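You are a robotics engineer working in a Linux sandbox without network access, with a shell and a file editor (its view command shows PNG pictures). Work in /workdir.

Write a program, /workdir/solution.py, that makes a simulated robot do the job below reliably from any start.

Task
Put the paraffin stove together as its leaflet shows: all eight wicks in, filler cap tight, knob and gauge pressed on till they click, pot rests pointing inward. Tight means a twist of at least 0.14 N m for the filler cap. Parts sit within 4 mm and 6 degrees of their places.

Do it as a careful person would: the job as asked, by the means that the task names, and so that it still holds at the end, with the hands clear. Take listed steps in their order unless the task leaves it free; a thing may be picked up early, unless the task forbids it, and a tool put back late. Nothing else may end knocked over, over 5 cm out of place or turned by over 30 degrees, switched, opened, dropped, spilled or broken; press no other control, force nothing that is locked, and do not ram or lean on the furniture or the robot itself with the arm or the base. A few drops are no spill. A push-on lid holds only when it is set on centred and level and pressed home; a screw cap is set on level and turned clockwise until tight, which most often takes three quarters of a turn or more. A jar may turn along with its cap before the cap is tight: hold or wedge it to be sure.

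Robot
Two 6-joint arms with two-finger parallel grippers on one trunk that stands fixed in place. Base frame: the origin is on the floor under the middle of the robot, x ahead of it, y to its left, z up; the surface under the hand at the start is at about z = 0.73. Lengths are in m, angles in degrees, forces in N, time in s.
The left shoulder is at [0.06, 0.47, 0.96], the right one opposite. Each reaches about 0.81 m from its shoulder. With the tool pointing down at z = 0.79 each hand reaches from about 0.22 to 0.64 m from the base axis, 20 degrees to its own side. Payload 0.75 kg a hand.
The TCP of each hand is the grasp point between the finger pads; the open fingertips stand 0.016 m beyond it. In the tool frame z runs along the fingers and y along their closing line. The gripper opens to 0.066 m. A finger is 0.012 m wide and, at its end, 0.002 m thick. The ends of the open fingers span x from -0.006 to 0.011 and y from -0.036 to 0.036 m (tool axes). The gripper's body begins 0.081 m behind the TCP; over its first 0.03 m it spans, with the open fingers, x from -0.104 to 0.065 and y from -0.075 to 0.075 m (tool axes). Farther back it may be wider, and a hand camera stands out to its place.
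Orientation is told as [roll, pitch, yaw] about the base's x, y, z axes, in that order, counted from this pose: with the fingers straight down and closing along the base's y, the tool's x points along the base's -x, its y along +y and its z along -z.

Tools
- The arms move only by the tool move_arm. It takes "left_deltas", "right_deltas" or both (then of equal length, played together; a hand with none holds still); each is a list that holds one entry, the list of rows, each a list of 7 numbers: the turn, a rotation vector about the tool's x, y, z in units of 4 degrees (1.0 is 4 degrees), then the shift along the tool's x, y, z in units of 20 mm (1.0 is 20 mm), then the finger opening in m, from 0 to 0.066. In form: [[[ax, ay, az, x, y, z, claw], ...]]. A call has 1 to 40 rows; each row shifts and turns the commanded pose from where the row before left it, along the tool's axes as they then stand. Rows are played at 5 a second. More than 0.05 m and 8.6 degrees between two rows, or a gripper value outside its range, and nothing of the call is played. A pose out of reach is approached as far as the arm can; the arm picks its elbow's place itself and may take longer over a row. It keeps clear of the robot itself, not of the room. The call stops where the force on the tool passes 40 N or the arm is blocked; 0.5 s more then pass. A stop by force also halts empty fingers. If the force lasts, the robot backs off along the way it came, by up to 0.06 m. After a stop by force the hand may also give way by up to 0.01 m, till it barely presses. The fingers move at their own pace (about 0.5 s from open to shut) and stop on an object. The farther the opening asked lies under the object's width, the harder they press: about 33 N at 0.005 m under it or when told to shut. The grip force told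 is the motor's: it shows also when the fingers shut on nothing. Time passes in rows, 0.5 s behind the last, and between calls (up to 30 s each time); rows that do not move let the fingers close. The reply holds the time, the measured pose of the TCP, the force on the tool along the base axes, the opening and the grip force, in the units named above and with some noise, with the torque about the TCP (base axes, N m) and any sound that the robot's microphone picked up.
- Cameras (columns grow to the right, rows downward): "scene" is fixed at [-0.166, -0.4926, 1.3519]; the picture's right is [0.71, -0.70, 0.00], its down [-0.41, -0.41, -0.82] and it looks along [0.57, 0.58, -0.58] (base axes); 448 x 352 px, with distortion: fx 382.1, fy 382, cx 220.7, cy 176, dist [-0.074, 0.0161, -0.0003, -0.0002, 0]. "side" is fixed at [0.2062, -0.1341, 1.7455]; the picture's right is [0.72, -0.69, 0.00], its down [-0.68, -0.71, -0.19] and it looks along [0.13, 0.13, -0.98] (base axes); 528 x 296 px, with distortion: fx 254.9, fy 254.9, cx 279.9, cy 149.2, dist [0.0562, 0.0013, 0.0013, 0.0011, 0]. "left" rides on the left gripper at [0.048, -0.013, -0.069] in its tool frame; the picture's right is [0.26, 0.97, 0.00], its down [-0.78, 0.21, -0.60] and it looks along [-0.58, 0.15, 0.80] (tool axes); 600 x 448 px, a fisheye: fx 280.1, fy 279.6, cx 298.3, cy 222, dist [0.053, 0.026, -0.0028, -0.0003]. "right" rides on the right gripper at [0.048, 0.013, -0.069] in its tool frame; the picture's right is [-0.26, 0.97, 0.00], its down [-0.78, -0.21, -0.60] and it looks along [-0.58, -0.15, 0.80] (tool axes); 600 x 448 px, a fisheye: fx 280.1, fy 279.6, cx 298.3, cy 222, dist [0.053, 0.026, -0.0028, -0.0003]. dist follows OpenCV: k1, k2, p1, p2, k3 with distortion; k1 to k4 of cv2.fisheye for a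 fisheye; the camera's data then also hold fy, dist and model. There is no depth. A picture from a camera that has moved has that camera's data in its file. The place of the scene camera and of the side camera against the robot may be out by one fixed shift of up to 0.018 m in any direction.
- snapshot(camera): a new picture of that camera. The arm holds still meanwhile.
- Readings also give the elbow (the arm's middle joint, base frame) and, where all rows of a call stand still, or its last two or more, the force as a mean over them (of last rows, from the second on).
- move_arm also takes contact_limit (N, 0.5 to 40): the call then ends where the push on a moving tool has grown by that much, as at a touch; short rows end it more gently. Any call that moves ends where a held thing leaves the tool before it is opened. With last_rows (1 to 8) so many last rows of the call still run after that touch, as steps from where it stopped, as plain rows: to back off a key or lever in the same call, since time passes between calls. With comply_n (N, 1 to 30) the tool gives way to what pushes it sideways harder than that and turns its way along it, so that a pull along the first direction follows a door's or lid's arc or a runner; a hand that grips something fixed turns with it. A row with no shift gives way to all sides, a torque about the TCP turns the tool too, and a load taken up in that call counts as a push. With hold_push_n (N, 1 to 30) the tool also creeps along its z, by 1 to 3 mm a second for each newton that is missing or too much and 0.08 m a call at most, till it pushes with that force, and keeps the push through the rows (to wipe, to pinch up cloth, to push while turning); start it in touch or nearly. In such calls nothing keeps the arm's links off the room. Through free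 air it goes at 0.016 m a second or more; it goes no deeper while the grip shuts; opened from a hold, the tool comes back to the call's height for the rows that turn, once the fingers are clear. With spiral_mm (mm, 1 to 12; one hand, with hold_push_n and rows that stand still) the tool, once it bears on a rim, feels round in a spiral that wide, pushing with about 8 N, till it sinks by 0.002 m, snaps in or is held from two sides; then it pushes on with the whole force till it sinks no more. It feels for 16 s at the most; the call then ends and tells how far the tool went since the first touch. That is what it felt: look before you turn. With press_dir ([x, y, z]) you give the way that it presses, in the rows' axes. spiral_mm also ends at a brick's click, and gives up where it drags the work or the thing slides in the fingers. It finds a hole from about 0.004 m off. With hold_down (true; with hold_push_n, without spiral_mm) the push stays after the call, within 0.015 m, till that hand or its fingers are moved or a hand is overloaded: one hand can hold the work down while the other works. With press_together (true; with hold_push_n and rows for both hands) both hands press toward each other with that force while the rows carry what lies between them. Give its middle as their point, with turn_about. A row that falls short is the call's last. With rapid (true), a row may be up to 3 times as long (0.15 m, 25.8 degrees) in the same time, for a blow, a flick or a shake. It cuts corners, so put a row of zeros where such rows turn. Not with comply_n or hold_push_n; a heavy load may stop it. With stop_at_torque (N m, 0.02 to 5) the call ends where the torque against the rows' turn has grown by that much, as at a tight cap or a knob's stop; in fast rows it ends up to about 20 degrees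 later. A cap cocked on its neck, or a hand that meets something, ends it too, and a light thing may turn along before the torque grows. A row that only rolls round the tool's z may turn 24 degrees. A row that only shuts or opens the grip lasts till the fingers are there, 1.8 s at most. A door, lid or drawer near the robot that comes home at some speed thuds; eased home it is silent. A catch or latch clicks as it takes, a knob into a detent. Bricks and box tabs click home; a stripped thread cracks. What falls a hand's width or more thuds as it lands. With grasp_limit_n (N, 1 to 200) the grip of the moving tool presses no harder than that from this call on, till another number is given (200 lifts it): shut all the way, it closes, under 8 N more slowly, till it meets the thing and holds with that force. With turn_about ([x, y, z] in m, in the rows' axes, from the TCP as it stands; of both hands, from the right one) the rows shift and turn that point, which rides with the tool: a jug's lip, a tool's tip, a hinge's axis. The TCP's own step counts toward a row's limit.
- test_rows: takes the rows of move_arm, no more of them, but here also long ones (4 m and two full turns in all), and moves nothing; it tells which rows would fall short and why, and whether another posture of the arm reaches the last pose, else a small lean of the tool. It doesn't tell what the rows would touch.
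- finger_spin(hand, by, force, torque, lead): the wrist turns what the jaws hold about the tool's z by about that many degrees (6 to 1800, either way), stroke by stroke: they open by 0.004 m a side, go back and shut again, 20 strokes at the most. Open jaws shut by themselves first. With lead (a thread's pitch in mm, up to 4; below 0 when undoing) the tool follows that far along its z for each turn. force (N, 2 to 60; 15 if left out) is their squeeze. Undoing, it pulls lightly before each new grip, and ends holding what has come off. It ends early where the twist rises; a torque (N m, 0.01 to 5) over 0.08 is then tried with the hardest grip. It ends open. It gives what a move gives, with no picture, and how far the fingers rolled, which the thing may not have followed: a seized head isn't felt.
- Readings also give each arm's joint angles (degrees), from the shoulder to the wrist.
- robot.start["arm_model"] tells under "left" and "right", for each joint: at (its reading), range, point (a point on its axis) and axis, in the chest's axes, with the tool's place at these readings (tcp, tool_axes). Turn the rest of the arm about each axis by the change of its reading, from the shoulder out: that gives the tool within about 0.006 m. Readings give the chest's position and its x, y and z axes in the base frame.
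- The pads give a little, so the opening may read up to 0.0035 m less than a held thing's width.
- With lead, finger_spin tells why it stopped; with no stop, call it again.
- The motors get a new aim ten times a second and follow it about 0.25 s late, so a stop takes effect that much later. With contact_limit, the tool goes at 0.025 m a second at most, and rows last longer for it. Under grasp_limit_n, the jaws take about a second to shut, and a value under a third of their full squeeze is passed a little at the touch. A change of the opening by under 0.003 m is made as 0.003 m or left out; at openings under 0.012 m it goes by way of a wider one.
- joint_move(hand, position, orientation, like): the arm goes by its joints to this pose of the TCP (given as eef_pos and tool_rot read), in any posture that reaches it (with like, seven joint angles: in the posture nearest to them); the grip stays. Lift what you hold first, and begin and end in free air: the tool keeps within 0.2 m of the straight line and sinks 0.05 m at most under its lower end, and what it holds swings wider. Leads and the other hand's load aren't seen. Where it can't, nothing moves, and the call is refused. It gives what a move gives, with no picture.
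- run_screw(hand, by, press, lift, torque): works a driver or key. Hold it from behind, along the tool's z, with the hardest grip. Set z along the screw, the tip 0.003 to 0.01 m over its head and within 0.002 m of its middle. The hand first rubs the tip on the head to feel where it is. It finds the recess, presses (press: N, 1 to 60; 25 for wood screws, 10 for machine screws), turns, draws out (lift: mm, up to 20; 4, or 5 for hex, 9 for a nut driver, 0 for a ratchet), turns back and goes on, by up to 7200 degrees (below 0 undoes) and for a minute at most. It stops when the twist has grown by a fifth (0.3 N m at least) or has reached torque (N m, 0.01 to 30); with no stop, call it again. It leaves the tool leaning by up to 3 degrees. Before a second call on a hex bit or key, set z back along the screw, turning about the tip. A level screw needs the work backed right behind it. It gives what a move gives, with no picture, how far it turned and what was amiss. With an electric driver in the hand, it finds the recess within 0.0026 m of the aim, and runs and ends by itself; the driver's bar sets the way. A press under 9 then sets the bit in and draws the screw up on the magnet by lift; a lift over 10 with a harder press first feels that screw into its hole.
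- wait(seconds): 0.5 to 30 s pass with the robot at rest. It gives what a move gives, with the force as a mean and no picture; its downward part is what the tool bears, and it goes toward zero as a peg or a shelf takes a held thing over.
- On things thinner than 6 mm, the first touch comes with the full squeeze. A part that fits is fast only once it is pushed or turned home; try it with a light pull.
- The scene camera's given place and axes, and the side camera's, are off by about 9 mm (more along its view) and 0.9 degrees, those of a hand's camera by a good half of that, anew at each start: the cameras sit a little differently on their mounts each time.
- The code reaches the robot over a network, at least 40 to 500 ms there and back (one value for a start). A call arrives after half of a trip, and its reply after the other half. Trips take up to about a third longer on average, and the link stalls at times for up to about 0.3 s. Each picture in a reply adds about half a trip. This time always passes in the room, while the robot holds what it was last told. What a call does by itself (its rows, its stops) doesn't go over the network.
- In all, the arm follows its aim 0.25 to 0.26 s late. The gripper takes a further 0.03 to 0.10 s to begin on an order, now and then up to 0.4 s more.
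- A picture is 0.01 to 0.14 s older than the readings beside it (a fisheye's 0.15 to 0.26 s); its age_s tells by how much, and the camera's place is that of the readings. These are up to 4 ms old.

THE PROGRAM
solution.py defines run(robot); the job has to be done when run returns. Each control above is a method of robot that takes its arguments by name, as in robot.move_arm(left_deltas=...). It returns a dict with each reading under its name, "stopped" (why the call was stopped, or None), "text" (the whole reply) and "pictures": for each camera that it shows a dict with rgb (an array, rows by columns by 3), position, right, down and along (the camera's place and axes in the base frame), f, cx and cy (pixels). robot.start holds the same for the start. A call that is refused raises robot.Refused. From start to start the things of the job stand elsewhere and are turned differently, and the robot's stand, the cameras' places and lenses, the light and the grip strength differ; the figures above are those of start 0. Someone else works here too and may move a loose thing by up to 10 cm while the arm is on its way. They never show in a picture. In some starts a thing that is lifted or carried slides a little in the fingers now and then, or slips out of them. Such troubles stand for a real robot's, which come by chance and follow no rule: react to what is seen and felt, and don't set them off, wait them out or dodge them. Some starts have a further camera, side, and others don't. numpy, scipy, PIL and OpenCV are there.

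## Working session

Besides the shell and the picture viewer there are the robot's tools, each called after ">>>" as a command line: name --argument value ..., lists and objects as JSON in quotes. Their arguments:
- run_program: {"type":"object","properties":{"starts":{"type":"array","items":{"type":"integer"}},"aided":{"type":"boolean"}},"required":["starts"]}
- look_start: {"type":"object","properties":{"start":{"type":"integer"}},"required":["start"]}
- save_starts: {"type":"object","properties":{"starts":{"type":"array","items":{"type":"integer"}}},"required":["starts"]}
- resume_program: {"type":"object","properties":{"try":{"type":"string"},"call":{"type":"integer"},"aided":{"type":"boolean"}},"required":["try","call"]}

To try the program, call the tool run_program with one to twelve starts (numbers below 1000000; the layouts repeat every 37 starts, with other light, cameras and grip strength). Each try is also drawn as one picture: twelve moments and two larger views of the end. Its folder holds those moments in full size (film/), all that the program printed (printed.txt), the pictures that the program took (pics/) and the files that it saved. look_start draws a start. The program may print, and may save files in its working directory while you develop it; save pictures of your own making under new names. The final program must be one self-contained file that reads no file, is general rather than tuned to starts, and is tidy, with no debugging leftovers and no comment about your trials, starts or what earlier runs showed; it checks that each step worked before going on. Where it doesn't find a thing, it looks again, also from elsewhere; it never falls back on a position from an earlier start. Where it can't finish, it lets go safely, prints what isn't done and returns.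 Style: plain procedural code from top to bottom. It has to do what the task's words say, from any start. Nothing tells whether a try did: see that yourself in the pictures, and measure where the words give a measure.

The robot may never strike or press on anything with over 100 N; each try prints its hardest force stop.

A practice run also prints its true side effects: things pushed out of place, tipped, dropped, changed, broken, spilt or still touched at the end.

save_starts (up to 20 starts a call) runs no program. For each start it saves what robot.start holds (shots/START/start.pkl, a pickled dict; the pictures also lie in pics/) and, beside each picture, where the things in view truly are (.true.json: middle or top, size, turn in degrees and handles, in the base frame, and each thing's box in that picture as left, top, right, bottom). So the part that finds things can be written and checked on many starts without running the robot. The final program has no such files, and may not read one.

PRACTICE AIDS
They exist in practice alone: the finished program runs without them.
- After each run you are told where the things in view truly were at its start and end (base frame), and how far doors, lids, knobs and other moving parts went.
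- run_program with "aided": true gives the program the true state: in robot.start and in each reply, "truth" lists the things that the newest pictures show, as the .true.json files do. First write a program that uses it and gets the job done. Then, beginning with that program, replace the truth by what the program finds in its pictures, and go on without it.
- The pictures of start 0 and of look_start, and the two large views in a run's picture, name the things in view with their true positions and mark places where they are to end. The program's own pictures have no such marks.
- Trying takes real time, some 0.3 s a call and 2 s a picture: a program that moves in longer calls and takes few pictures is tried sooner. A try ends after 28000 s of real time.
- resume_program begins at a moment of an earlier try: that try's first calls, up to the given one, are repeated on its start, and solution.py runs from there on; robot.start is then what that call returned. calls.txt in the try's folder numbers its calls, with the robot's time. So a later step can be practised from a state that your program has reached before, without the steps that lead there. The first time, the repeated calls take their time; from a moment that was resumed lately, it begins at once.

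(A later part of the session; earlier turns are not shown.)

>>> resume_program --try "036_start14" --call 2

```text
start 14: the program ran to its end; ended at 173 s after 37 calls; force stops 0; side effects: none; picture: runs/037_start14/film.png
truly, at the start (base frame, m): stove tank middle [0.533, 0.116, 0.78], turned -100.0 degrees; stove wick middle [0.328, -0.021, 0.767], turned 3.0 degrees; stove wick middle [0.363, -0.019, 0.767], turned 3.0 degrees; stove wick middle [0.33, -0.057, 0.767], turned 3.0 degrees; stove wick middle [0.365, -0.055, 0.767], turned 3.0 degrees; stove wick middle [0.332, -0.093, 0.767], turned 3.0 degrees; stove wick middle [0.367, -0.091, 0.767], turned 3.0 degrees; stove wick middle [0.334, -0.129, 0.767], turned 3.0 degrees; stove wick middle [0.369, -0.127, 0.767], turned 3.0 degrees; inner sleeve middle [0.309, 0.346, 0.767], turned 98.0 degrees; outer sleeve middle [0.437, 0.334, 0.764], turned 83.0 degrees; heat shield middle [0.579, 0.327, 0.774], turned 11.0 degrees; flame spreader middle [0.317, 0.156, 0.743], turned -76.0 degrees; pot rest middle [0.456, -0.087, 0.819], turned -96.0 degrees; pot rest middle [0.498, -0.091, 0.819], turned -96.0 degrees; pot rest middle [0.54, -0.096, 0.819], turned -96.0 degrees
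truly, at the end (base frame, m): stove tank middle [0.533, 0.116, 0.78], turned -100.0 degrees; stove wick middle [0.328, -0.021, 0.767], turned 3.0 degrees; stove wick middle [0.363, -0.019, 0.767], turned 3.0 degrees; stove wick middle [0.33, -0.057, 0.767], turned 3.0 degrees; stove wick middle [0.365, -0.055, 0.767], turned 3.0 degrees; stove wick middle [0.332, -0.093, 0.767], turned 3.0 degrees; stove wick middle [0.367, -0.091, 0.767], turned 3.0 degrees; stove wick middle [0.334, -0.129, 0.767], turned 3.0 degrees; stove wick middle [0.369, -0.127, 0.767], turned 3.0 degrees; inner sleeve middle [0.309, 0.346, 0.767], turned 98.0 degrees; outer sleeve middle [0.437, 0.334, 0.764], turned 83.0 degrees; heat shield middle [0.579, 0.327, 0.774], turned 11.0 degrees; flame spreader middle [0.317, 0.156, 0.743], turned -76.0 degrees; pot rest middle [0.456, -0.087, 0.819], turned -96.0 degrees; pot rest middle [0.498, -0.091, 0.819], turned -96.0 degrees; pot rest middle [0.54, -0.096, 0.819], turned -96.0 degrees
calls 37 clock 172.5 cpu 0
```

```bash
cd /workdir; cat runs/037_start14/log.txt
```

```text
   1    anchor [-0.025  0.12   0.014 -0.005  0.007 -0.026]
   2    anchor [ 0.014  0.234  0.042 -0.012  0.006  0.012]
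   4 fine 44 [0.14, 0.03, -0.05, 0.17, 0.26, 0.22]
   5 fine 19 [-0.06, 0.29, -0.32, 0.21, 0.5, -0.09]
   6 fine 19 [0.01, 0.18, -0.18, 0.17, 0.24, 0.09]
   7 fine 19 [-0.01, 0.25, -0.27, 0.09, 0.32, 0.08]
   8 fine 19 [0.01, 0.18, -0.14, 0.01, 0.32, 0.01]
   9 fine 19 [-0.13, 0.05, -0.15, 0.26, 0.28, -0.16]
  10 fine 19 [-0.22, 0.16, -0.19, 0.18, 0.28, -0.14]
  11 rebased [-0.19, 0.02, -0.2, 0.14, 0.2, -0.11]
  12 coarse 9 [0.27, -0.09, 0.26, 0.06, -0.09, 0.46]
  13 coarse 9 [0.34, 0.12, -0.16, 0.01, 0.4, 0.54]
  14 coarse 9 [0.26, 0.13, 0.14, 0.12, 0.26, 0.45]
  15 coarse 9 [0.21, 0.23, 0.02, 0.13, 0.27, -0.0]
  16 coarse 9 [0.26, 0.15, -0.02, 0.29, 0.27, 0.02]
  17 coarse 9 [0.13, 0.12, 0.11, 0.21, 0.23, -0.1]
  18 coarse 9 [0.39, -0.01, 0.26, 0.23, 0.08, 0.56]
  19 still [0.25, -0.12, 0.05, 0.22, 0.05, 0.52]
  20 still [0.23, -0.2, 0.0, 0.19, -0.06, 0.51]
  21 still [0.18, -0.28, -0.01, 0.22, -0.1, 0.45]
  22 coarse 9 [0.42, -0.1, 0.4, 0.03, -0.09, 0.21]
  23 rebased [0.3, -0.14, 0.18, 0.0, -0.04, 0.1]
  24 coarse 9 [0.09, 0.07, -0.01, -0.13, 0.28, 0.2]
  25 rebased [0.04, 0.05, -0.03, -0.05, 0.26, 0.14]
  26 coarse 9 [0.23, 0.02, 0.08, 0.01, 0.26, 0.43]
  27 rebased [0.28, -0.01, 0.07, -0.05, 0.22, 0.48]
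  28 coarse 9 [0.15, 0.05, 0.12, 0.03, 0.05, 0.15]
  29 tiny 0.0004 [-1.2, 0.4, -1.4]
  30 tiny 0.0004 [-0.2, 0.0, -0.6]
  31 tiny 0.0004 [0.0, -0.0, -0.2]
  32 tiny 0.004 [-0.6, -2.6, -1.0]
  33 tiny 0.004 [-0.9, -3.5, -0.3]
  34 tiny 0.004 [0.3, -3.5, -1.0]
  35 tiny 0.02 [0.1, -15.3, 0.2]
  36 tiny 0.02 [0.2, -14.9, -0.4]
  37 tiny 0.02 [-0.2, -15.2, 0.0]
```

```bash
cd /workdir; ls; wc -l src/* dev/*.py; cat src/10_base.py src/20_camera.py
```

```text
dev
pics
runs
shots
solution.py
src
start0
v
   245 src/10_base.py
   239 src/20_camera.py
   138 src/30_calib.py
   155 src/40_parts.py
   120 src/45_survey.py
   207 src/50_motion.py
    82 src/60_plan.py
   296 src/70_carry.py
   139 src/80_tank.py
   227 src/90_job.py
    39 dev/arm0.py
    49 dev/cal.py
    31 dev/cam.py
    30 dev/collect.py
    44 dev/env.py
    18 dev/fing1.py
    44 dev/fing2.py
    18 dev/fr1.py
   109 dev/geo1.py
    41 dev/geo2.py
    46 dev/geo3.py
    24 dev/geo4.py
    17 dev/geo5.py
    70 dev/harness.py
    28 dev/kin.py
    16 dev/lay.py
    50 dev/lib.py
    18 dev/main.py
     3 dev/main_all.py
    17 dev/mont.py
    20 dev/plot.py
    16 dev/prof.py
    30 dev/refit.py
     9 dev/sh.py
     5 dev/show.py
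     5 dev/sub.py
    15 dev/sweep.py
     4 dev/t1.py
    23 dev/t2.py
     9 dev/vw.py
  2696 total
"""Puts the paraffin stove together with two arms, guided by the hand cameras."""
from types import SimpleNamespace as Record

import cv2
import numpy as np
from scipy import ndimage
from scipy.linalg import block_diag
from scipy.optimize import least_squares
from scipy.sparse.csgraph import dijkstra
from scipy.spatial.transform import Rotation

# Lengths are in m and angles in degrees. A pose is a 4 x 4 matrix.
TABLE = 0.73
HANDS = ("left", "right")
SIDE = {"left": -1, "right": 1}
SHOULDER = {"left": np.array([0.06, 0.47, 0.96]), "right": np.array([0.06, -0.47, 0.96])}
DOWN = np.diag([-1.0, 1.0, -1.0])
FLANGE = np.array([[0.0, 0, 1], [0, 1, 0], [-1, 0, 0]])
JOINT_LOW = np.array([-170, -95, 14, -165, 12, -168])
JOINT_HIGH = np.array([170, 68, 170, 165, 121, 168])
STIFFNESS = np.array([4.5, 4.5, 4.5, 1.25, 1.25, 0.25])  # N m for each degree
OPEN = 0.066

arms = {}
world = Record(parts=[], racks={}, holes=[], seats=[], tank=None, back=1.0, clicks=0)


class Trouble(Exception):
    """A step did not work out; its caller may try again."""


# ---------------------------------------------------------------- geometry

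def turn(axis, angle):
    c, s = np.cos(np.radians(angle)), np.sin(np.radians(angle))
    if axis == "x":
        return np.array([[1, 0, 0], [0, c, -s], [0, s, c]])
    if axis == "y":
        return np.array([[c, 0, s], [0, 1, 0], [-s, 0, c]])
    return np.array([[c, -s, 0], [s, c, 0], [0, 0, 1]])


def pose(rotation=np.eye(3), place=(0, 0, 0)):
    result = np.eye(4)
    result[:3, :3], result[:3, 3] = rotation, place
    return result


def inverse(frame):
    return pose(frame[:3, :3].T, -frame[:3, :3].T @ frame[:3, 3])


def apply(frame, points):
    return np.asarray(points) @ frame[:3, :3].T + frame[:3, 3]


def shifted(frame, x=0.0, y=0.0, z=0.0):
    return pose(place=(x, y, z)) @ frame


def from_vector(vector):
    """The pose for a rotation vector in degrees followed by a shift."""
    return pose(Rotation.from_rotvec(vector[:3], degrees=True).as_matrix(), vector[3:])


def pivoted(frame, axes, point):
    """A pose turned, in its own frame, about one of its points."""
    return frame @ pose(axes, point - axes @ np.asarray(point, float))


def to_vector(frame):
    return np.r_[Rotation.from_matrix(frame[:3, :3]).as_rotvec(degrees=True), frame[:3, 3]]


def length(vector):
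    return np.linalg.norm(vector, axis=-1)


def unit(vector):
    return vector / (length(vector)[..., None] + 1e-12)


def heading(vector):
    return np.degrees(np.arctan2(vector[1], vector[0]))


def wrap(angle, period=360):
    return (angle + period / 2) % period - period / 2


def leaning(bearing, lean, roll=0.0):
    """Tool axes with the fingers tipped from straight down toward a bearing."""
    return turn("z", bearing) @ turn("y", -lean) @ DOWN @ turn("z", roll)


# ---------------------------------------------------------------- the arms

def linkage(hand, joints):
    """The tool's pose, and a point and the axis of each joint."""
    side, shoulder = SIDE[hand], SHOULDER[hand]
    upper = turn("z", side * joints[0]) @ turn("y", joints[1])
    elbow = shoulder + upper @ [0.06, 0, 0.3]
    lower = upper @ turn("y", joints[2] - 90)
    wrist = elbow + 0.3 * lower[:, 0]
    bent = lower @ turn("x", side * joints[3]) @ turn("y", joints[4])
    tool = pose(bent @ turn("x", side * joints[5]) @ FLANGE, wrist + 0.2 * bent[:, 0])
    axes = [[0, 0, side], upper[:, 1], upper[:, 1], side * lower[:, 0], bent[:, 1], side * bent[:, 0]]
    return tool, np.array([shoulder, shoulder, elbow, wrist, wrist, wrist]), np.array(axes)


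def solve_joints(hand, tool):
    """The elbow-up joint angles for a tool pose, or None where the arm is too short."""
    side = SIDE[hand]
    wrist = tool[:3, 3] - 0.2 * tool[:3, 2] - SHOULDER[hand]
    upper, lower, span = np.hypot(0.06, 0.3), 0.3, length(wrist)
    if not 0.05 < span < upper + lower:
        return None
    rise = np.arcsin(wrist[2] / span)
    up = np.degrees(rise + np.arccos((upper ** 2 + span ** 2 - lower ** 2) / (2 * upper * span)))
    fore = np.degrees(rise - np.arccos((lower ** 2 + span ** 2 - upper ** 2) / (2 * lower * span)))
    lift = 90 - up - np.degrees(np.arctan(0.2))
    rest = (turn("z", heading(wrist)) @ turn("y", -fore)).T @ tool[:3, :3] @ FLANGE.T
    swing, bend, roll = np.degrees([np.arctan2(rest[1, 0], -rest[2, 0]), np.arccos(np.clip(rest[0, 0], -1, 1)),
                                    np.arctan2(rest[0, 1], rest[0, 2])])
    return np.array([side * heading(wrist), lift, 90 - lift - fore, side * swing, bend, side * roll])


def true_tool(hand, joints):
    """Where the tool really is at these readings of the joints."""
    arm = arms[hand]
    return shifted(linkage(hand, joints + arm.offset)[0], *arm.shift)


def tool_now(hand):
    return true_tool(hand, arms[hand].joints)


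def joints_for(hand, tool):
    """The readings at which the tool really is at this pose, or None where it is out of reach."""
    arm = arms[hand]
    joints = solve_joints(hand, shifted(tool, *-arm.shift))
    if joints is None:
        return None
    joints = joints - arm.offset
    return joints if np.all((JOINT_LOW < joints) & (joints < JOINT_HIGH)) else None


def take_readings(reply):
    world.clicks += "heard: snap" in reply.get("text", "")
    for hand, arm in arms.items():
        axes = Rotation.from_euler("xyz", reply[hand + "_tool_rot"], degrees=True).as_matrix() @ DOWN
        arm.joints = solve_joints(hand, pose(axes, reply[hand + "_eef_pos"]))
        arm.width = reply[hand + "_grip_width"]
        arm.force = np.array(reply[hand + "_wrist_force"])


def set_up_arms(robot):
    world.robot = robot
    for hand in HANDS:
        side = SIDE[hand]
        axes = np.array([[-0.256 * side, 0.9667, 0], [-0.776, -0.2056 * side, -0.5963], [-0.5764, -0.1526 * side, 0.8027]])
        mount = pose(Rotation.from_matrix(axes.T).as_matrix(), [0.048, 0.013 * side, -0.069])
        arms[hand] = Record(offset=np.zeros(6), shift=np.zeros(3), mount=mount, grey=np.full(3, 150.0), grip=OPEN, load=None,
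                            lag=np.array([[-0.13, -2.55, -0.35, -0.2, -0.1, -0.3], [0.1, -0.5, 0.0, 0.15, 0.05, -0.2]]))
    take_readings(robot.start)
    for hand in HANDS:
        anchor(hand)


def anchor(hand):
    """Makes the commanded pose known exactly, by an absolute move to where the tool is."""
    arm = arms[hand]
    arm.aim, tool = arm.joints, linkage(hand, arm.joints)[0]
    angles = Rotation.from_matrix(tool[:3, :3] @ DOWN).as_euler("xyz", degrees=True)
    try:
        take_readings(world.robot.joint_move(hand=hand, position=tool[:3, 3].tolist(), orientation=angles.tolist(),
                                             like=np.insert(arm.joints, 2, 0).tolist()))
    except world.robot.Refused as refusal:
        LOG("   anchor refused", refusal)  #dev
        pass
    LOG("   anchor", arm.joints - arm.aim)  #dev


def send(hand, aims, grip=None, **options):
    """Plays a list of commanded joint angles, one row each, and returns the last reply."""
    arm = arms[hand]
    arm.grip = arm.grip if grip is None else float(np.clip(grip, 0, OPEN))
    frames = [linkage(hand, joints)[0] for joints in [arm.aim, *aims]]
    rows = [(to_vector(inverse(a) @ b) / [4, 4, 4, 0.02, 0.02, 0.02]).tolist() + [arm.grip]
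            for a, b in zip(frames, frames[1:])]
    arm.aim = aims[-1]
    for first in range(0, len(rows), 40):
        reply = world.robot.move_arm(**{hand + "_deltas": [rows[first:first + 40]]}, **options)
        take_readings(reply)
        if reply["stopped"]:
            anchor(hand)
            break
    return reply


def in_rows(hand, start, corners, step=0.035, angle=7.0):
    """Cuts a path of joint angles into steps that fit into a row."""
    aims = []
    for end in corners:
        frames = [linkage(hand, start + (end - start) * share)[0] for share in np.linspace(0, 1, 6)]
        moves = np.array([to_vector(inverse(a) @ b) for a, b in zip(frames, frames[1:])])
        count = int(np.ceil(5 * max(length(moves[:, :3]).max() / angle, length(moves[:, 3:]).max() / step, 0.1)))
        aims += [start + (end - start) * k / count for k in range(1, count + 1)]
        start = end
    return aims


def joint_lags(hand, joints):
    """How far each joint stays behind its command when it turns backward and forward."""
    reach = length(linkage(hand, joints)[1][3, :2] - SHOULDER[hand][:2])
    return arms[hand].lag + np.outer([-5.0, -2.5], [0, reach - 0.48, 0, 0, 0, 0])


def follow(hand, corners, step=0.035, grip=None, free=True, **options):
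    """Moves through these joint angles, leading each joint by its friction; free moves refine that lead."""
    arm = arms[hand]
    path = in_rows(hand, arm.joints, corners, step)
    aims, way = [], np.zeros(6)
    for before, joints in zip([arm.joints] + path, path):
        change = joints - before
        way = np.where(np.abs(change) * len(path) > [0.02, 0.06, 0.05, 0.1, 0.1, 0.3], np.sign(change), way)
        back, forth = joint_lags(hand, joints)
        aims.append(joints + (forth + back) / 2 + way * (forth - back) / 2)
    aims += [aims[-1] + [0, 0, 0, 0, 0, 1.6]] * free + [aims[-1]] * 3
    reply = send(hand, in_rows(hand, arm.aim, aims, min(2 * step, 0.048), 8.4), grip, **options)
    if free and reply["stopped"]:
        raise Trouble("the %s arm was stopped: %s" % (hand, reply["stopped"]))
    if free:
        arm.lag += np.clip(0.45 * (path[-1] - arm.joints), -0.3, 0.3) * [way < 0, way > 0]
    return reply


def creep(hand, change):
    """Turns the joints a little further, so gently that they do not overshoot."""
    return send(hand, [arms[hand].aim + change * share for share in (0.25, 0.6, 0.9, 1, 1)])


def set_grip(hand, opening, **options):
    return send(hand, [arms[hand].aim] * 3, opening, **options)


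# ---------------------------------------------------------------- pictures

# Colours as lightness, log(red / green) and log(green / blue), against the burner plate's grey.
TINTS = {"brass": ((-0.1, 0.22, 0.85), (2.0, 0.2, 0.38)), "green": ((-0.3, -0.45, 0.2), (1.0, 0.26, 0.25)),
         "red": ((-0.15, 0.85, 0.08), (1.0, 0.4, 0.3)), "white": ((0.45, 0.03, 0.06), (0.4, 0.1, 0.12)),
         "black": ((-0.6, 0.02, -0.03), (0.5, 0.13, 0.16)), "soot": ((-0.75, 0.09, 0.05), (0.4, 0.16, 0.2)),
         "steel": ((-0.28, 0.08, 0.08), (0.5, 0.16, 0.24)), "orange": ((0.2, 0.45, 0.35), (0.7, 0.28, 0.3))}
# Which way the colour changes on crossing an edge into the thing; "any" takes every change.
STEPS = {"any": (0, 0, 0), "dark": (-1, 0, 0), "light": (1, 0, 0), "brass": (0, 0.4, 0.9), "red": (0, 1, 0),
         "white": (0.7, -0.5, -0.5)}

# A finger's corners in mm: across, out from its pad, and along the tool.
FINGER = np.array([[-2.3, 0, 16], [8.5, 0, 16], [8.5, 2.2, 16], [-2.3, 2.2, 16], [16.7, 4, -25], [16.7, 20, -25],
                   [-16, 4, -25], [-16, 20, -25], [-26, 7, -54], [-26, 24, -54], [19, 6, -40], [19, 25, -40]])
KNUCKLE = np.array([[x, out, z] for out in (6, 30) for x, z in ((19, -37), (28, -48), (29, -58), (19, -64), (-18, -62))])
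FINGER_LINES = [((-1.56, 0, 14), (-24.25, 6.33, -48), (-1, 0, 0), 24, 7),
                ((8.88, 2.65, 14), (16.66, 19.82, -25), (0, 1, 0.4), 20, -99),
                ((0, -0.18, 15.42), (7, -0.22, 15.38), (0, 0, 1), 4, 15),
                ((5, 6.27, -56.28), (14, 6.25, -56.28), (0, 0, 1), 6, 38),
                ((7.8, 4.76, -30), (10.07, 5.96, -42), (-1, 0, 0), 6, 38)]


def on_finger(points, width, side):
    return (np.asarray(points) / 1000 + [0, width / 2, 0]) * [1, side, 1]


def project(view, points):
    """Pixels of points given in the camera's frame."""
    radius = length(points[..., :2]) + 1e-12
    angle = np.arctan2(radius, points[..., 2])
    scale = angle * (1 + sum(float(k) * (angle * angle) ** n for n, k in enumerate(view.dist, 1))) / radius
    return view.centre + view.focal * points[..., :2] * scale[..., None]


def pixels_of(view, points):
    return project(view, apply(inverse(view.camera), points))


def sample(image, pixels):
    """The image's values at pixels of any array shape; zero outside of it."""
    flat = pixels.reshape(-1, 2).astype(np.float32)
    rows = np.resize(flat, (len(flat) // 1000 + 1, 1000, 2))
    values = cv2.remap(image, rows[..., 0], rows[..., 1], cv2.INTER_LINEAR)
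    return values.reshape(-1, *image.shape[2:])[:len(flat)].reshape(pixels.shape[:-1] + image.shape[2:])


def filled(view, corners):
    """Which pixels a convex body with these corners covers."""
    between = corners[:, None, None] + np.linspace(0, 0.5, 5)[:, None] * (corners[None, :, None] - corners[:, None, None])
    pixels = pixels_of(view, between.reshape(-1, 3))
    mask = np.zeros(view.rgb.shape[:2], np.uint8)
    return cv2.fillConvexPoly(mask, cv2.convexHull(pixels.round().astype(np.int32)), 1)


def refresh(view):
    """Brings a view up to date with the calibration: its place, its colours and what the fingers leave free."""
    arm = arms[view.hand]
    view.tool = true_tool(view.hand, view.joints)
    view.camera = view.tool @ arm.mount
    rgb = view.rgb.astype(np.float32) / arm.grey.astype(np.float32)
    channels = np.float32([[1 / 3, 1, 0], [1 / 3, -1, 1], [1 / 3, 0, -1]])
    view.shades, view.colour = rgb @ channels, np.log(rgb + 0.07) @ channels
    rows, columns = np.indices(view.rgb.shape[:2])
    hidden = np.hypot(columns - view.centre[0], rows - view.centre[1]) > 326
    hidden[[0, -1]] = hidden[:, [0, -1]] = True
    for side in (-1, 1):
        for corners in (FINGER, KNUCKLE):
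            hidden |= filled(view, apply(view.tool, on_finger(corners, view.width, side))) > 0
    view.free = 1 - cv2.dilate(hidden.astype(np.float32), np.ones((5, 5)))
    return view


def as_view(hand, picture):
    arm = arms[hand]
    return refresh(Record(hand=hand, rgb=picture["rgb"], joints=arm.joints, width=arm.width, dist=picture["dist"],
                          focal=np.array([picture["f"], picture["fy"]]), centre=np.array([picture["cx"], picture["cy"]])))


def snap(hand):
    return as_view(hand, world.robot.snapshot(camera=hand)["pictures"][hand])


def likeness(colour, tint):
    """From 0 to 1, how much each pixel looks like a tint, given by its name or by its middle and spread."""
    middle, spread = TINTS[tint] if isinstance(tint, str) else tint
    return 1 / (1 + (((colour - np.float32(middle)) / np.float32(spread)) ** 2).sum(axis=-1) ** 2)


# ---------------------------------------------------------------- fitting outlines to pictures
# An outline has a row for each point on an edge: place, direction along, direction outward, colour step.

def arc(middle, radius, step, count, first=0.0, last=360.0, outward=1):
    angles = np.radians(first + (last - first) * (np.arange(count) + 0.5) / count)
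    out = np.stack([np.cos(angles), np.sin(angles), 0 * angles], axis=1)
    return np.hstack([middle + radius * out, out @ turn("z", 90).T, outward * out, np.tile(STEPS[step], (count, 1))])


def line(start, end, outward, step, count):
    start, end = np.asarray(start, float), np.asarray(end, float)
    places = start + np.outer((np.arange(count) + 0.5) / count, end - start)
    return np.hstack([places, np.tile([*unit(end - start), *outward, *STEPS[step]], (count, 1))])


def edge_strengths(view, to_camera, outline, reach):
    """For each point: its pixel, its normal, and how strong an edge there is at offsets along that normal."""
    pixels, along, out = (project(view, apply(to_camera, outline[:, :3] + 1e-4 * step))
                          for step in (0, outline[:, 3:6], outline[:, 6:9]))
    along = unit(along - pixels)
    normals = along[:, ::-1] * [1, -1]
    normals *= np.sign(((out - pixels) * normals).sum(axis=1))[:, None]
    offsets = np.arange(-reach - 2, reach + 2.01, 0.25)
    spots = pixels[:, None] + offsets[:, None] * normals[:, None]
    profile = sum(sample(view.shades, spots + k * along[:, None]) for k in (-1, 0, 1)) / 3
    slope = -4 * ndimage.gaussian_filter1d(profile, 2.5, axis=1, order=1)
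    steps = outline[:, None, 9:]
    strength = np.where(steps.any(axis=2), (slope * steps).sum(axis=2), length(slope))
    seen = ndimage.minimum_filter1d(sample(view.free, spots), 9, axis=1) > 0.5
    return pixels, normals, offsets[8:-8], (strength * seen)[:, 8:-8], seen[:, len(offsets) // 2]


def edge_misses(view, to_camera, outline, reach, near):
    """How far each visible point lies from the strongest edge by it, and how that changes with its pose.

    The unit is a pixel, or for points nearer than near what a pixel would cover there.
    """
    pixels, normals, offsets, strength, seen = edge_strengths(view, to_camera, outline, reach)
    best = np.clip((strength * (1 - 0.4 * (offsets / reach) ** 2)).argmax(axis=1), 1, len(offsets) - 2)
    before, peak, after = (strength[np.arange(len(best)), best + k] for k in (-1, 0, 1))
    found = (peak > 0.018) & (peak > 0.97 * np.maximum(before, after))
    misses = offsets[best] + np.clip(0.125 * (before - after) / np.minimum(before - 2 * peak + after, -1e-9), -0.3, 0.3)
    nudges = np.diag([0.01] * 3 + [1e-5] * 3)
    slopes = [((project(view, apply(to_camera @ from_vector(nudge), outline[:, :3])) - pixels) * normals).sum(axis=1)
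              / nudge.sum() for nudge in nudges]
    scale = np.maximum(near / length(apply(to_camera, outline[:, :3])), 1)
    return (misses / scale)[found], (slopes / scale).T[found], np.count_nonzero(seen | found)


def fit_outline(views, outline_from, guess, spread, reaches=(6, 5, 4, 3, 2, 1.5), start=None, pivot=(0, 0, 0), rough=False):
    """The pose near the guess at which a thing's outline lies on the edges in these views.

    spread gives the doubt about the guess: three turns about the pivot and three shifts, along the thing's own axes.
    A rough outline may be a little too large or too small, and is trusted less where the camera is near.
    Returns the pose, the share of the visible points that lie on an edge, their number and what they tell.
    """
    lever = np.eye(6)
    lever[3:, :3] = np.radians(np.cross(np.eye(3), pivot)).T
    frame, prior = guess if start is None else start, block_diag(lever.T @ np.diag(1 / np.square(spread)) @ lever, 3 if rough else 1e6)
    for reach in reaches:
        found = []
        for view in views:
            to_camera = inverse(view.camera) @ frame
            found.append(edge_misses(view, to_camera, outline_from(inverse(to_camera)[:3, 3], view), reach, 0.17 * rough))
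        misses, slopes = (np.concatenate([each[k] for each in found]) for k in (0, 1))
        slopes, gone, change = np.c_[slopes, np.ones(len(slopes))], np.r_[to_vector(inverse(guess) @ frame), 0], np.zeros(7)
        for width in (1.0, 0.5, 0.3, 0.2, 0.2, 0.2):
            weights = 4 / (1 + ((misses - slopes @ change) / (width * reach)) ** 2)
            told = slopes.T @ (slopes * weights[:, None])
            change = np.linalg.solve(told + prior, slopes.T @ (weights * misses) - prior @ gone)
        frame = frame @ from_vector(change[:6])
    count = np.count_nonzero(np.abs(misses - slopes @ change) < 0.7)
    return Record(pose=frame, share=count / max(sum(each[2] for each in found), 1), count=count, told=told[:6, :6])


def best_of(views, outline_from, frames):
    """Of several poses, the one whose outline lies on the strongest edges."""
    totals = np.zeros(len(frames))
    for view in views:
        outline = outline_from(apply(inverse(frames[len(frames) // 2]), view.camera[:3, 3]), view)
        to_cameras = inverse(view.camera) @ np.array(frames)
        pixels, out = (project(view, np.einsum("fij,pj->fpi", to_cameras[:, :3, :3], outline[:, :3] + 1e-4 * step)
                               + to_cameras[:, None, :3, 3]) for step in (0, outline[:, 6:9]))
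        soft, across = cv2.GaussianBlur(view.shades, (0, 0), 1.2), 2.5 * unit(out - pixels)
        change = sample(soft, pixels - across) - sample(soft, pixels + across)
        steps = outline[:, 9:]
        strength = np.where(steps.any(axis=1), (change * steps).sum(axis=2), length(change))
        totals += (np.clip(strength, 0, 0.4) * sample(view.free, pixels)).sum(axis=1)
    return frames[totals.argmax()]


def grid(*axes):
    return np.stack(np.meshgrid(*axes, indexing="ij"), axis=-1).reshape(-1, len(axes))


# ---------------------------------------------------------------- searching level planes

CELL = 0.002


def axes_round(middle, half):
    return [np.arange(m - h, m + h, CELL) for m, h in zip(middle[:2], np.broadcast_to(half, 2))]


def from_above(view, image, xs, ys, height):
    """An image of a view laid out on a level plane, and how well the view sees each spot: best from straight above."""
    spots = apply(inverse(view.camera), grid(xs, ys, [height]).reshape(len(xs), len(ys), 3)).astype(np.float32)
    pixels = project(view, spots)
    steep = np.float32(view.camera[2, 3] - height) / length(spots)
    return sample(image, pixels), sample(view.free, pixels) * ((steep > 0.53) & (spots[..., 2] > 0)) * steep ** 4


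def stamp(spots, radius):
    """A filter kernel that takes the mean over discs round these spots."""
    size = int(np.ceil((np.abs(spots[:, :2]).max() + radius) / CELL))
    cells = grid(*[np.arange(-size, size + 1) * CELL] * 2)
    inside = np.clip((radius - length(cells[:, None] - spots[:, :2]).min(axis=1)) / CELL + 0.5, 0, 1)
    return (inside / inside.sum()).reshape(2 * size + 1, -1).astype(np.float32)


def filtered(image, kernel):
    return cv2.filter2D(image.astype(np.float32), -1, kernel.astype(np.float32), borderType=cv2.BORDER_CONSTANT)


def peaks(match, xs, ys, count=1):
    """The highest peaks of a map, each with its place on the table."""
    rows, columns = np.nonzero(match == ndimage.maximum_filter(match, 7))
    return [(match[rows[k], columns[k]], np.array([xs[rows[k]], ys[columns[k]], TABLE]))
            for k in np.argsort(-match[rows, columns])[:count]]


def ring_match(views, xs, ys, radius, height):
    """How well the edges in these views agree on a level circle round each spot of a plane."""
    edges, seen = 0, 0.2
    for view in views:
        shades, free = from_above(view, view.shades, xs, ys, height)
        slope = np.gradient(shades, axis=0) + 1j * np.gradient(shades, axis=1)
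        doubled = (slope ** 2).sum(axis=2)
        edges, seen = edges + free * doubled / (np.abs(doubled) + 0.004), seen + free
    steps = np.arange(-round(radius / CELL) - 1, round(radius / CELL) + 2) * CELL
    spots = steps[:, None] + 1j * steps
    ring = np.clip(1 - np.abs(np.abs(spots) - radius) / CELL, 0, 1)
    ring = ring * np.exp(2j * np.angle(spots)) / ring.sum()
    return filtered(edges.real / seen, ring.real) + filtered(edges.imag / seen, ring.imag)


def mean_likeness(views, tint, xs, ys, height):
    """How much each spot of a plane looks like a tint in all the views that see it."""
    maps, seen = np.array([from_above(view, likeness(view.colour, tint), xs, ys, height) for view in views]).swapaxes(0, 1)
    return ((np.sqrt(np.maximum(maps, 0)) * seen).sum(axis=0) / (seen.sum(axis=0) + 0.1)) ** 2
```

```bash
cd /workdir; cat src/30_calib.py src/40_parts.py
```

```text
# ---------------------------------------------------------------- the tank
# Its frame has the origin on the table under its middle.

TUBES = [0.034 * turn("z", 22.5 + 45 * k)[:, 0] + [0, 0, 0.1] for k in range(8)]
SOCKETS = [0.084 * turn("z", 90 * k)[:, 0] + [0, 0, 0.095] for k in range(4)]
NECK = np.array([0.068, -0.068, 0.070])
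KNOB_SPINDLE = np.array([-0.068, -0.068, 0.068])
GAUGE_SPINDLE = np.array([0.068, 0.068, 0.068])
DECK, PLATE, RIM = 0.056, 0.0923, 0.099


def at_height(point, height):
    return np.array([point[0], point[1], height])


def behind(points, eye, radius, bottom, top, bore=0.0):
    """Which points an upright cylinder or tube round the origin hides from the eye."""
    rays = eye - points
    first, last = (np.clip((level - points[:, 2]) / np.maximum(rays[:, 2], 1e-6), 0, 1) for level in (bottom, top))
    nearest = np.clip(-(points * rays)[:, :2].sum(axis=1) / (length(rays[:, :2]) ** 2 + 1e-12), first, last)
    radii = [length((points + share[:, None] * rays)[:, :2]) for share in (nearest, first, last)]
    return (last > first) & (radii[0] < radius) & (np.maximum(*radii[1:]) >= bore)


def tank_outline(eye, view):
    """The edges of the tank that show from a place in its frame."""
    facing = heading(eye)
    hidden = np.degrees(np.arccos(min(1, 0.066 / length(eye[:2])))) + 6
    edges = [arc([0, 0, 0.0981], 0.0643, "any", 60, facing + hidden, facing + 360 - hidden),
             arc([0, 0, 0.0993], 0.0193, "light", 12, facing + 110, facing + 250), arc(at_height(NECK, 0.0696), 0.0093, "dark", 20),
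             arc(at_height(KNOB_SPINDLE, 0.0556), 0.017, "red", 24), arc(at_height(GAUGE_SPINDLE, 0.0556), 0.017, "light", 24)]
    edges += [arc(at_height(tube, 0.0982), 0.0043, "dark", 12) for tube in TUBES]
    for socket in SOCKETS:
        for k in range(4):
            out, along = turn("z", 90 * k).T[:2]
            edges.append(line(socket + 0.0057 * out - 0.004 * along, socket + 0.0057 * out + 0.004 * along, out, "dark", 4))
    outline = np.concatenate(edges)
    return outline[~behind(outline[:, :3], eye, 0.063, 0.088, RIM) | (outline[:, 2] > 0.09)]


def spot_tubes(view, middle, half):
    """How well the ring of brass tubes shows in a view within half of a place, and its rough pose."""
    xs, ys = axes_round(middle, half + 0.045)
    brass, seen = from_above(view, likeness(view.colour, "brass"), xs, ys, TABLE + 0.097)
    brass, found = brass * (seen > 0), []
    for yaw in range(0, 45, 5):
        ring = np.array(TUBES) @ turn("z", yaw).T
        match = filtered(brass, stamp(ring, 0.007)) - filtered(brass, stamp(ring @ turn("z", 22.5), 0.004))
        score, place = peaks(match, xs, ys)[0]
        found.append((score, pose(turn("z", yaw), place)))
    return max(found, key=lambda each: each[0])


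def redness(view, tank):
    disc = arc(at_height(KNOB_SPINDLE, DECK), 0.012, "red", 24)[:, :3]
    return sample(likeness(view.colour, "red"), pixels_of(view, apply(tank, disc))).mean()


def sight_tank(views, middle, half):
    """Notes in each view that shows the bare tank how it stands against the camera; returns these views."""
    spotted = [(view, frame) for view in views for score, frame in [spot_tubes(view, middle, half)] if score > 0.25]
    if not spotted:
        return []

    def turned(frame, yaw):
        return frame @ pose(turn("z", 45 * round((yaw - heading(frame[:, 0])) / 45)))

    yaw = max(range(0, 360, 15), key=lambda yaw: sum(redness(view, turned(frame, yaw)) for view, frame in spotted))
    return [view for view, frame in spotted if measure_tank(view, turned(frame, yaw), [5, 5, 5, 0.01, 0.01, 0.015])]


def measure_tank(view, guess, spread):
    fit = fit_outline([view], tank_outline, guess, spread)
    view.sight = Record(pose=inverse(view.camera) @ fit.pose, told=fit.told)
    view.fit = fit  #dev
    return fit.share > 0.6 and fit.count > 100


# ---------------------------------------------------------------- calibration

def finger_outline(eye, view):
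    edges = []
    for side in (-1, 1):
        for start, end, outward, count, least in FINGER_LINES:
            if 1000 * (view.width / 2 - side * eye[1]) > least:
                edges.append(line(*on_finger([start, end], view.width, side), np.multiply(outward, [1, side, 1]), "dark", count))
    return np.concatenate(edges)


def fit_fingers(hand, views):
    """Finds how the camera sits on the hand from the outline of the fingers; tells whether that worked."""
    arm = arms[hand]
    for view in views:
        view.camera, view.free = arm.mount, np.ones_like(view.free)
    steps = np.arange(-0.018, 0.0181, 0.002)
    start = best_of(views, finger_outline, [pose(place=shift) for shift in grid(steps, steps, steps)])
    fit = fit_outline(views, finger_outline, np.eye(4), [0.8] * 3 + [0.007] * 3, (10, 8, 6, 4, 3, 2, 1.5), start)
    if fit.share > 0.6:
        arm.mount = inverse(fit.pose) @ arm.mount
        arm.fingers = Record(pose=inverse(arm.mount), told=fit.told)
    return fit.share > 0.6


def whitened(sight, predicted, floor):
    """The miss between a measured pose and a predicted one, in units of what the measurement can tell."""
    doubt = 4 * np.linalg.inv(sight.told) + np.diag(np.square(floor))
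    return np.linalg.solve(np.linalg.cholesky(doubt), to_vector(inverse(sight.pose) @ predicted))


def adjust_arms(views):
    """Finds each arm's joint offsets, its place and its camera's mount from sights of the tank. Returns their misses."""
    mounts = {hand: inverse(arm.fingers.pose) for hand, arm in arms.items()}
    spread = [1, 0.5, 0.5, 2.5, 3, 4, 0.006, 0.006, 0.006]

    def misses(values):
        world.tank = pose(turn("z", values[0]), [*values[1:3], TABLE])
        rest = []
        for (hand, arm), part in zip(arms.items(), values[3:].reshape(2, 15)):
            arm.offset, arm.shift, arm.mount = part[:6], part[6:9], from_vector(part[9:]) @ mounts[hand]
            rest += [part[:9] / spread, whitened(arm.fingers, inverse(arm.mount), [0.15] * 3 + [0.0002] * 3)]
        sights = [whitened(view.sight, inverse(true_tool(view.hand, view.joints) @ arms[view.hand].mount) @ world.tank,
                           [0.08] * 3 + [0.00015] * 3) for view in views]
        return np.concatenate(sights + rest)

    first = views[-1].camera @ views[-1].sight.pose
    values = np.r_[heading(first[:, 0]), first[:2, 3], np.zeros(30)]
    scale = np.r_[1, 0.005, 0.005, np.tile(np.r_[spread, [0.3] * 3, [0.001] * 3], 2)]
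    for loss in ("soft_l1", "cauchy"):
        values = least_squares(misses, values, x_scale=scale, loss=loss, f_scale=2, max_nfev=25).x
    return length(misses(values)[:6 * len(views)].reshape(-1, 6))


def plate_grey(views):
    """The colour of the tank's grey plate to a camera."""
    ring = apply(world.tank, arc([0, 0, PLATE], 0.049, "any", 60)[:, :3])
    return np.median([colour for view in views for pixels in [pixels_of(view, ring)]
                      for colour in sample(view.rgb, pixels)[sample(view.free, pixels) > 0.5]], axis=0)


# ---------------------------------------------------------------- the parts
# A part's frame has the origin under its middle; a pot rest's is under its post, with x along its bar.
# Rings are the level circles that show as edges: radius, height, colour step and which side of them shows.

SHAPES = {
    "cap": Record(radius=0.0163, height=0.017, hollow=False, tint="black", side="any",
                  rings=[(0.0163, 0.017, "any", "far"), (0.0163, 0, "any", "near")]),
    "gauge": Record(radius=0.013, height=0.022, hollow=False, tint="white", side="any",
                    rings=[(0.0086, 0.022, "dark", "all"), (0.013, 0.021, "light", "far")]),
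    "knob": Record(radius=0.014, height=0.021, hollow=False, tint="red", side="red",
                   rings=[(0.014, 0.021, "red", "far"), (0.014, 0, "red", "near")]),
    "wick": Record(radius=0.0037, height=0.062, hollow=False, tint="white", side="white",
                   rings=[(0.0036, 0.0616, "any", "far"), (0.0036, 0.0004, "any", "near")]),
    "inner sleeve": Record(radius=0.0255, height=0.074, hollow=True, tint="steel", side="any",
                           rings=[(0.023, 0.0735, "dark", "all"), (0.0254, 0.0735, "light", "far"), (0.0254, 0, "dark", "near"),
                                  (0.023, 0, "any", "far")]),
    "outer sleeve": Record(radius=0.0443, height=0.068, hollow=True, tint="soot", side="dark",
                           rings=[(0.0421, 0.0668, "dark", "all"), (0.0443, 0.0668, "any", "far"), (0.0443, 0, "dark", "near"),
                                  (0.0421, 0, "light", "far")]),
    "heat shield": Record(radius=0.0605, height=0.088, hollow=True, tint="white", side="any",
                          rings=[(0.058, 0.087, "dark", "all"), (0.0605, 0.087, "light", "far"), (0.0605, 0, "any", "near"),
                                 (0.058, 0, "any", "far")]),
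    "flame spreader": Record(radius=0.029, height=0.0115, hollow=False, tint="brass", side=None,
                             rings=[(0.029, 0.0115, "brass", "all")])}
POST = np.array([[-0.0046, -0.0046, 0], [0.0046, 0.0046, 0.148]])
BAR = np.array([[0.0046, -0.0046, 0.138], [0.05, 0.0046, 0.148]])
RACKS = {"wick": Record(holes=grid([-0.018, 0.018], [-0.054, -0.018, 0.018, 0.054], [0.006]), depth=0.02, rise=0.062, tilt=0),
         "pot rest": Record(holes=grid([0.0008], [-0.063, -0.021, 0.021, 0.063], [0.016]), depth=0.028, rise=0.03, tilt=3.3)}


def height_of(kind):
    return BAR[1, 2] if kind == "pot rest" else SHAPES[kind].height


def seeing(views, point, count=3):
    """The views that have a point in their free part and look at it most steeply."""
    views = [view for view in views if apply(inverse(view.camera), point)[2] > 0
             and sample(view.free, pixels_of(view, point[None]))[0] > 0.5]
    return sorted(views, key=lambda view: unit(point - view.camera[:3, 3])[2])[:count]


def colour_at(views, points):
    """The median colour of these points in the views that see them."""
    colours = [sample(view.colour, pixels)[sample(view.free, pixels) > 0.5]
               for view in views for pixels in [pixels_of(view, points)]]
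    colours = np.concatenate(colours + [np.zeros((0, 3))])
    return np.median(colours, axis=0) if len(colours) else np.full(3, 9.0)


def round_outline(kind):
    """A function that gives the edges of a round part as they show from a place in its frame."""
    shape = SHAPES[kind]

    def outline_from(eye, view):
        facing, half = heading(eye), np.degrees(np.arccos(min(1, shape.radius / length(eye[:2]))))
        spans = {"all": (0, 360), "far": (facing + half, facing + 360 - half), "near": (facing - half, facing + half)}
        edges = [arc([0, 0, height], radius, step, int((16 + 800 * radius) * np.ptp(spans[part]) / 360), *spans[part])
                 for radius, height, step, part in shape.rings]
        for out in [turn("z", facing + way * half)[:, 0] for way in (-1, 1) if shape.side and half > 20]:
            edges.append(line(shape.radius * out, shape.radius * out + [0, 0, shape.height], out, shape.side, int(250 * shape.height)))
        outline = np.concatenate(edges)
        return outline[(length(outline[:, :2]) > shape.radius - 0.001) | (outline[:, 2] > 0.001)
                       | ~behind(outline[:, :3], eye, 1, shape.height - 0.001, shape.height, shape.radius - 0.004)]

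    return outline_from


def looks_like(kind, views, frame):
    shape = SHAPES[kind]
    radius, height = (shape.radius - 0.001, shape.height - 0.012) if shape.hollow else (0.82 * shape.radius, shape.height)
    score = likeness(colour_at(views, apply(frame, arc([0, 0, height], radius, "any", 16)[:, :3])), shape.tint)
    if kind == "gauge":
        score = min(score, likeness(colour_at(views, apply(frame, [[0, 0, height]])), "orange"))
    return score


def spot_round(kind, views, middle, half):
    """The rough pose of a round part that stands on the table within half of a place, or None."""
    shape = SHAPES[kind]
    xs, ys = axes_round(middle, np.add(half, shape.radius + 0.005))
    found = []
    for match, place in peaks(ring_match(views, xs, ys, shape.radius, TABLE + shape.height), xs, ys, 6):
        colour = looks_like(kind, seeing(views, place + [0, 0, shape.height]), pose(place=place))
        if match > 0.3 and colour > 0.3:
            found.append((match * np.sqrt(colour), pose(place=place)))
    return max(found, key=lambda each: each[0])[1] if found else None


def spot_pattern(image, xs, ys, spots, gaps, radius, yaws):
    """How well and where a map is high at the spots of a pattern and low at its gaps."""
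    found = []
    for yaw in yaws:
        axes = turn("z", yaw)
        match, place = peaks(filtered(image, stamp(spots @ axes.T, radius)) - filtered(image, stamp(gaps @ axes.T, radius)), xs, ys)[0]
        found.append((match, pose(axes, place)))
    return max(found, key=lambda each: each[0])


def spot_rack(kind, views, middle, half, yaws, holes):
    """How well and where the tops of the wicks or pot rests in these holes of their rack show."""
    xs, ys = axes_round(middle, np.add(half, 0.1))
    if kind == "wick":
        white = mean_likeness(views, "white", xs, ys, TABLE + 0.066)
        gaps = np.concatenate([holes + shift for shift in grid([-0.012, 0.012], [-0.012, 0.012], [0])])
        return spot_pattern(white, xs, ys, holes, gaps, 0.004, yaws)
    black = mean_likeness(views, "black", xs, ys, TABLE + 0.16)
    bars = np.concatenate([holes + [x, 0, 0] for x in np.arange(0.009, 0.054, 0.004)])
    gaps = np.concatenate([bars + [0, y, 0] for y in (-0.016, 0.016)] + [holes + [x, 0, 0] for x in (-0.006, 0.068)])
    return spot_pattern(black, xs, ys, bars, gaps, 0.005, yaws)


def spot_tank(views, middle, half, yaws):
    """How well and where the tank's green deck shows, whatever stands on it."""
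    xs, ys = axes_round(middle, np.add(half, 0.1))
    border = np.concatenate([arc(corner, 0.045, "any", 7, heading(corner) - 45, heading(corner) + 45)
                             for corner in grid([-0.057, 0.057], [-0.057, 0.057], [0])]
                            + [line(*np.array([[0.102, -0.057, 0], [0.102, 0.057, 0]]) @ turn("z", yaw).T, turn("z", yaw)[:, 0], "any", 11)
                               for yaw in range(0, 360, 90)])
    inside, outside = (border[:, :3] + way * border[:, 6:9] for way in (-0.009, 0.012))
    return spot_pattern(mean_likeness(views, "green", xs, ys, TABLE + 0.04), xs, ys, inside, outside, 0.007, yaws)


def box_outline(eye, low, high):
    """The edges of a box that show against what lies behind it, and those of its lighter top."""
    edges, bounds = [], np.array([low, high])
    for along, a, b in ((0, 1, 2), (1, 2, 0), (2, 0, 1)):
        for i, j in ((0, 0), (0, 1), (1, 0), (1, 1)):
            ends, out = bounds.copy(), np.zeros(3)
            ends[:, a], ends[:, b], out[[a, b]] = bounds[i, a], bounds[j, b], [i - 0.5, j - 0.5]
            faces, count = np.count_nonzero((eye - ends[0]) * out > 0), 4 + int(250 * (high[along] - low[along]))
            if faces == 1:
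                edges.append(line(*ends, unit(out), "any", count))
            elif faces == 2 and out[2] > 0:
                edges.append(line(*ends, unit(out * [1, 1, 0]), "light", count))
    return np.concatenate(edges)


def through_box(points, eye, low, high):
    """Which points lie on a ray from the eye that passes through a box."""
    shares = (np.array([low, high])[:, None] - eye) / (points - eye + 1e-12)
    return shares.min(axis=0).max(axis=1) < np.minimum(shares.max(axis=0).min(axis=1), 1)


def rest_outline(sunk):
    """A function that gives the edges of a pot rest whose post is hidden up to a height."""
    def outline_from(eye, view):
        post = POST + [[0, 0, sunk], [0, 0, 0]]
        edges = [box_outline(eye, *post), box_outline(eye, *BAR)]
        outline = np.concatenate([part[~through_box(part[:, :3] + 3e-4 * part[:, 6:9], eye, *other)]
                                  for part, other in zip(edges, (BAR, post))])
        return outline[(outline[:, 2] > sunk) | (sunk == 0)]

    return outline_from
```

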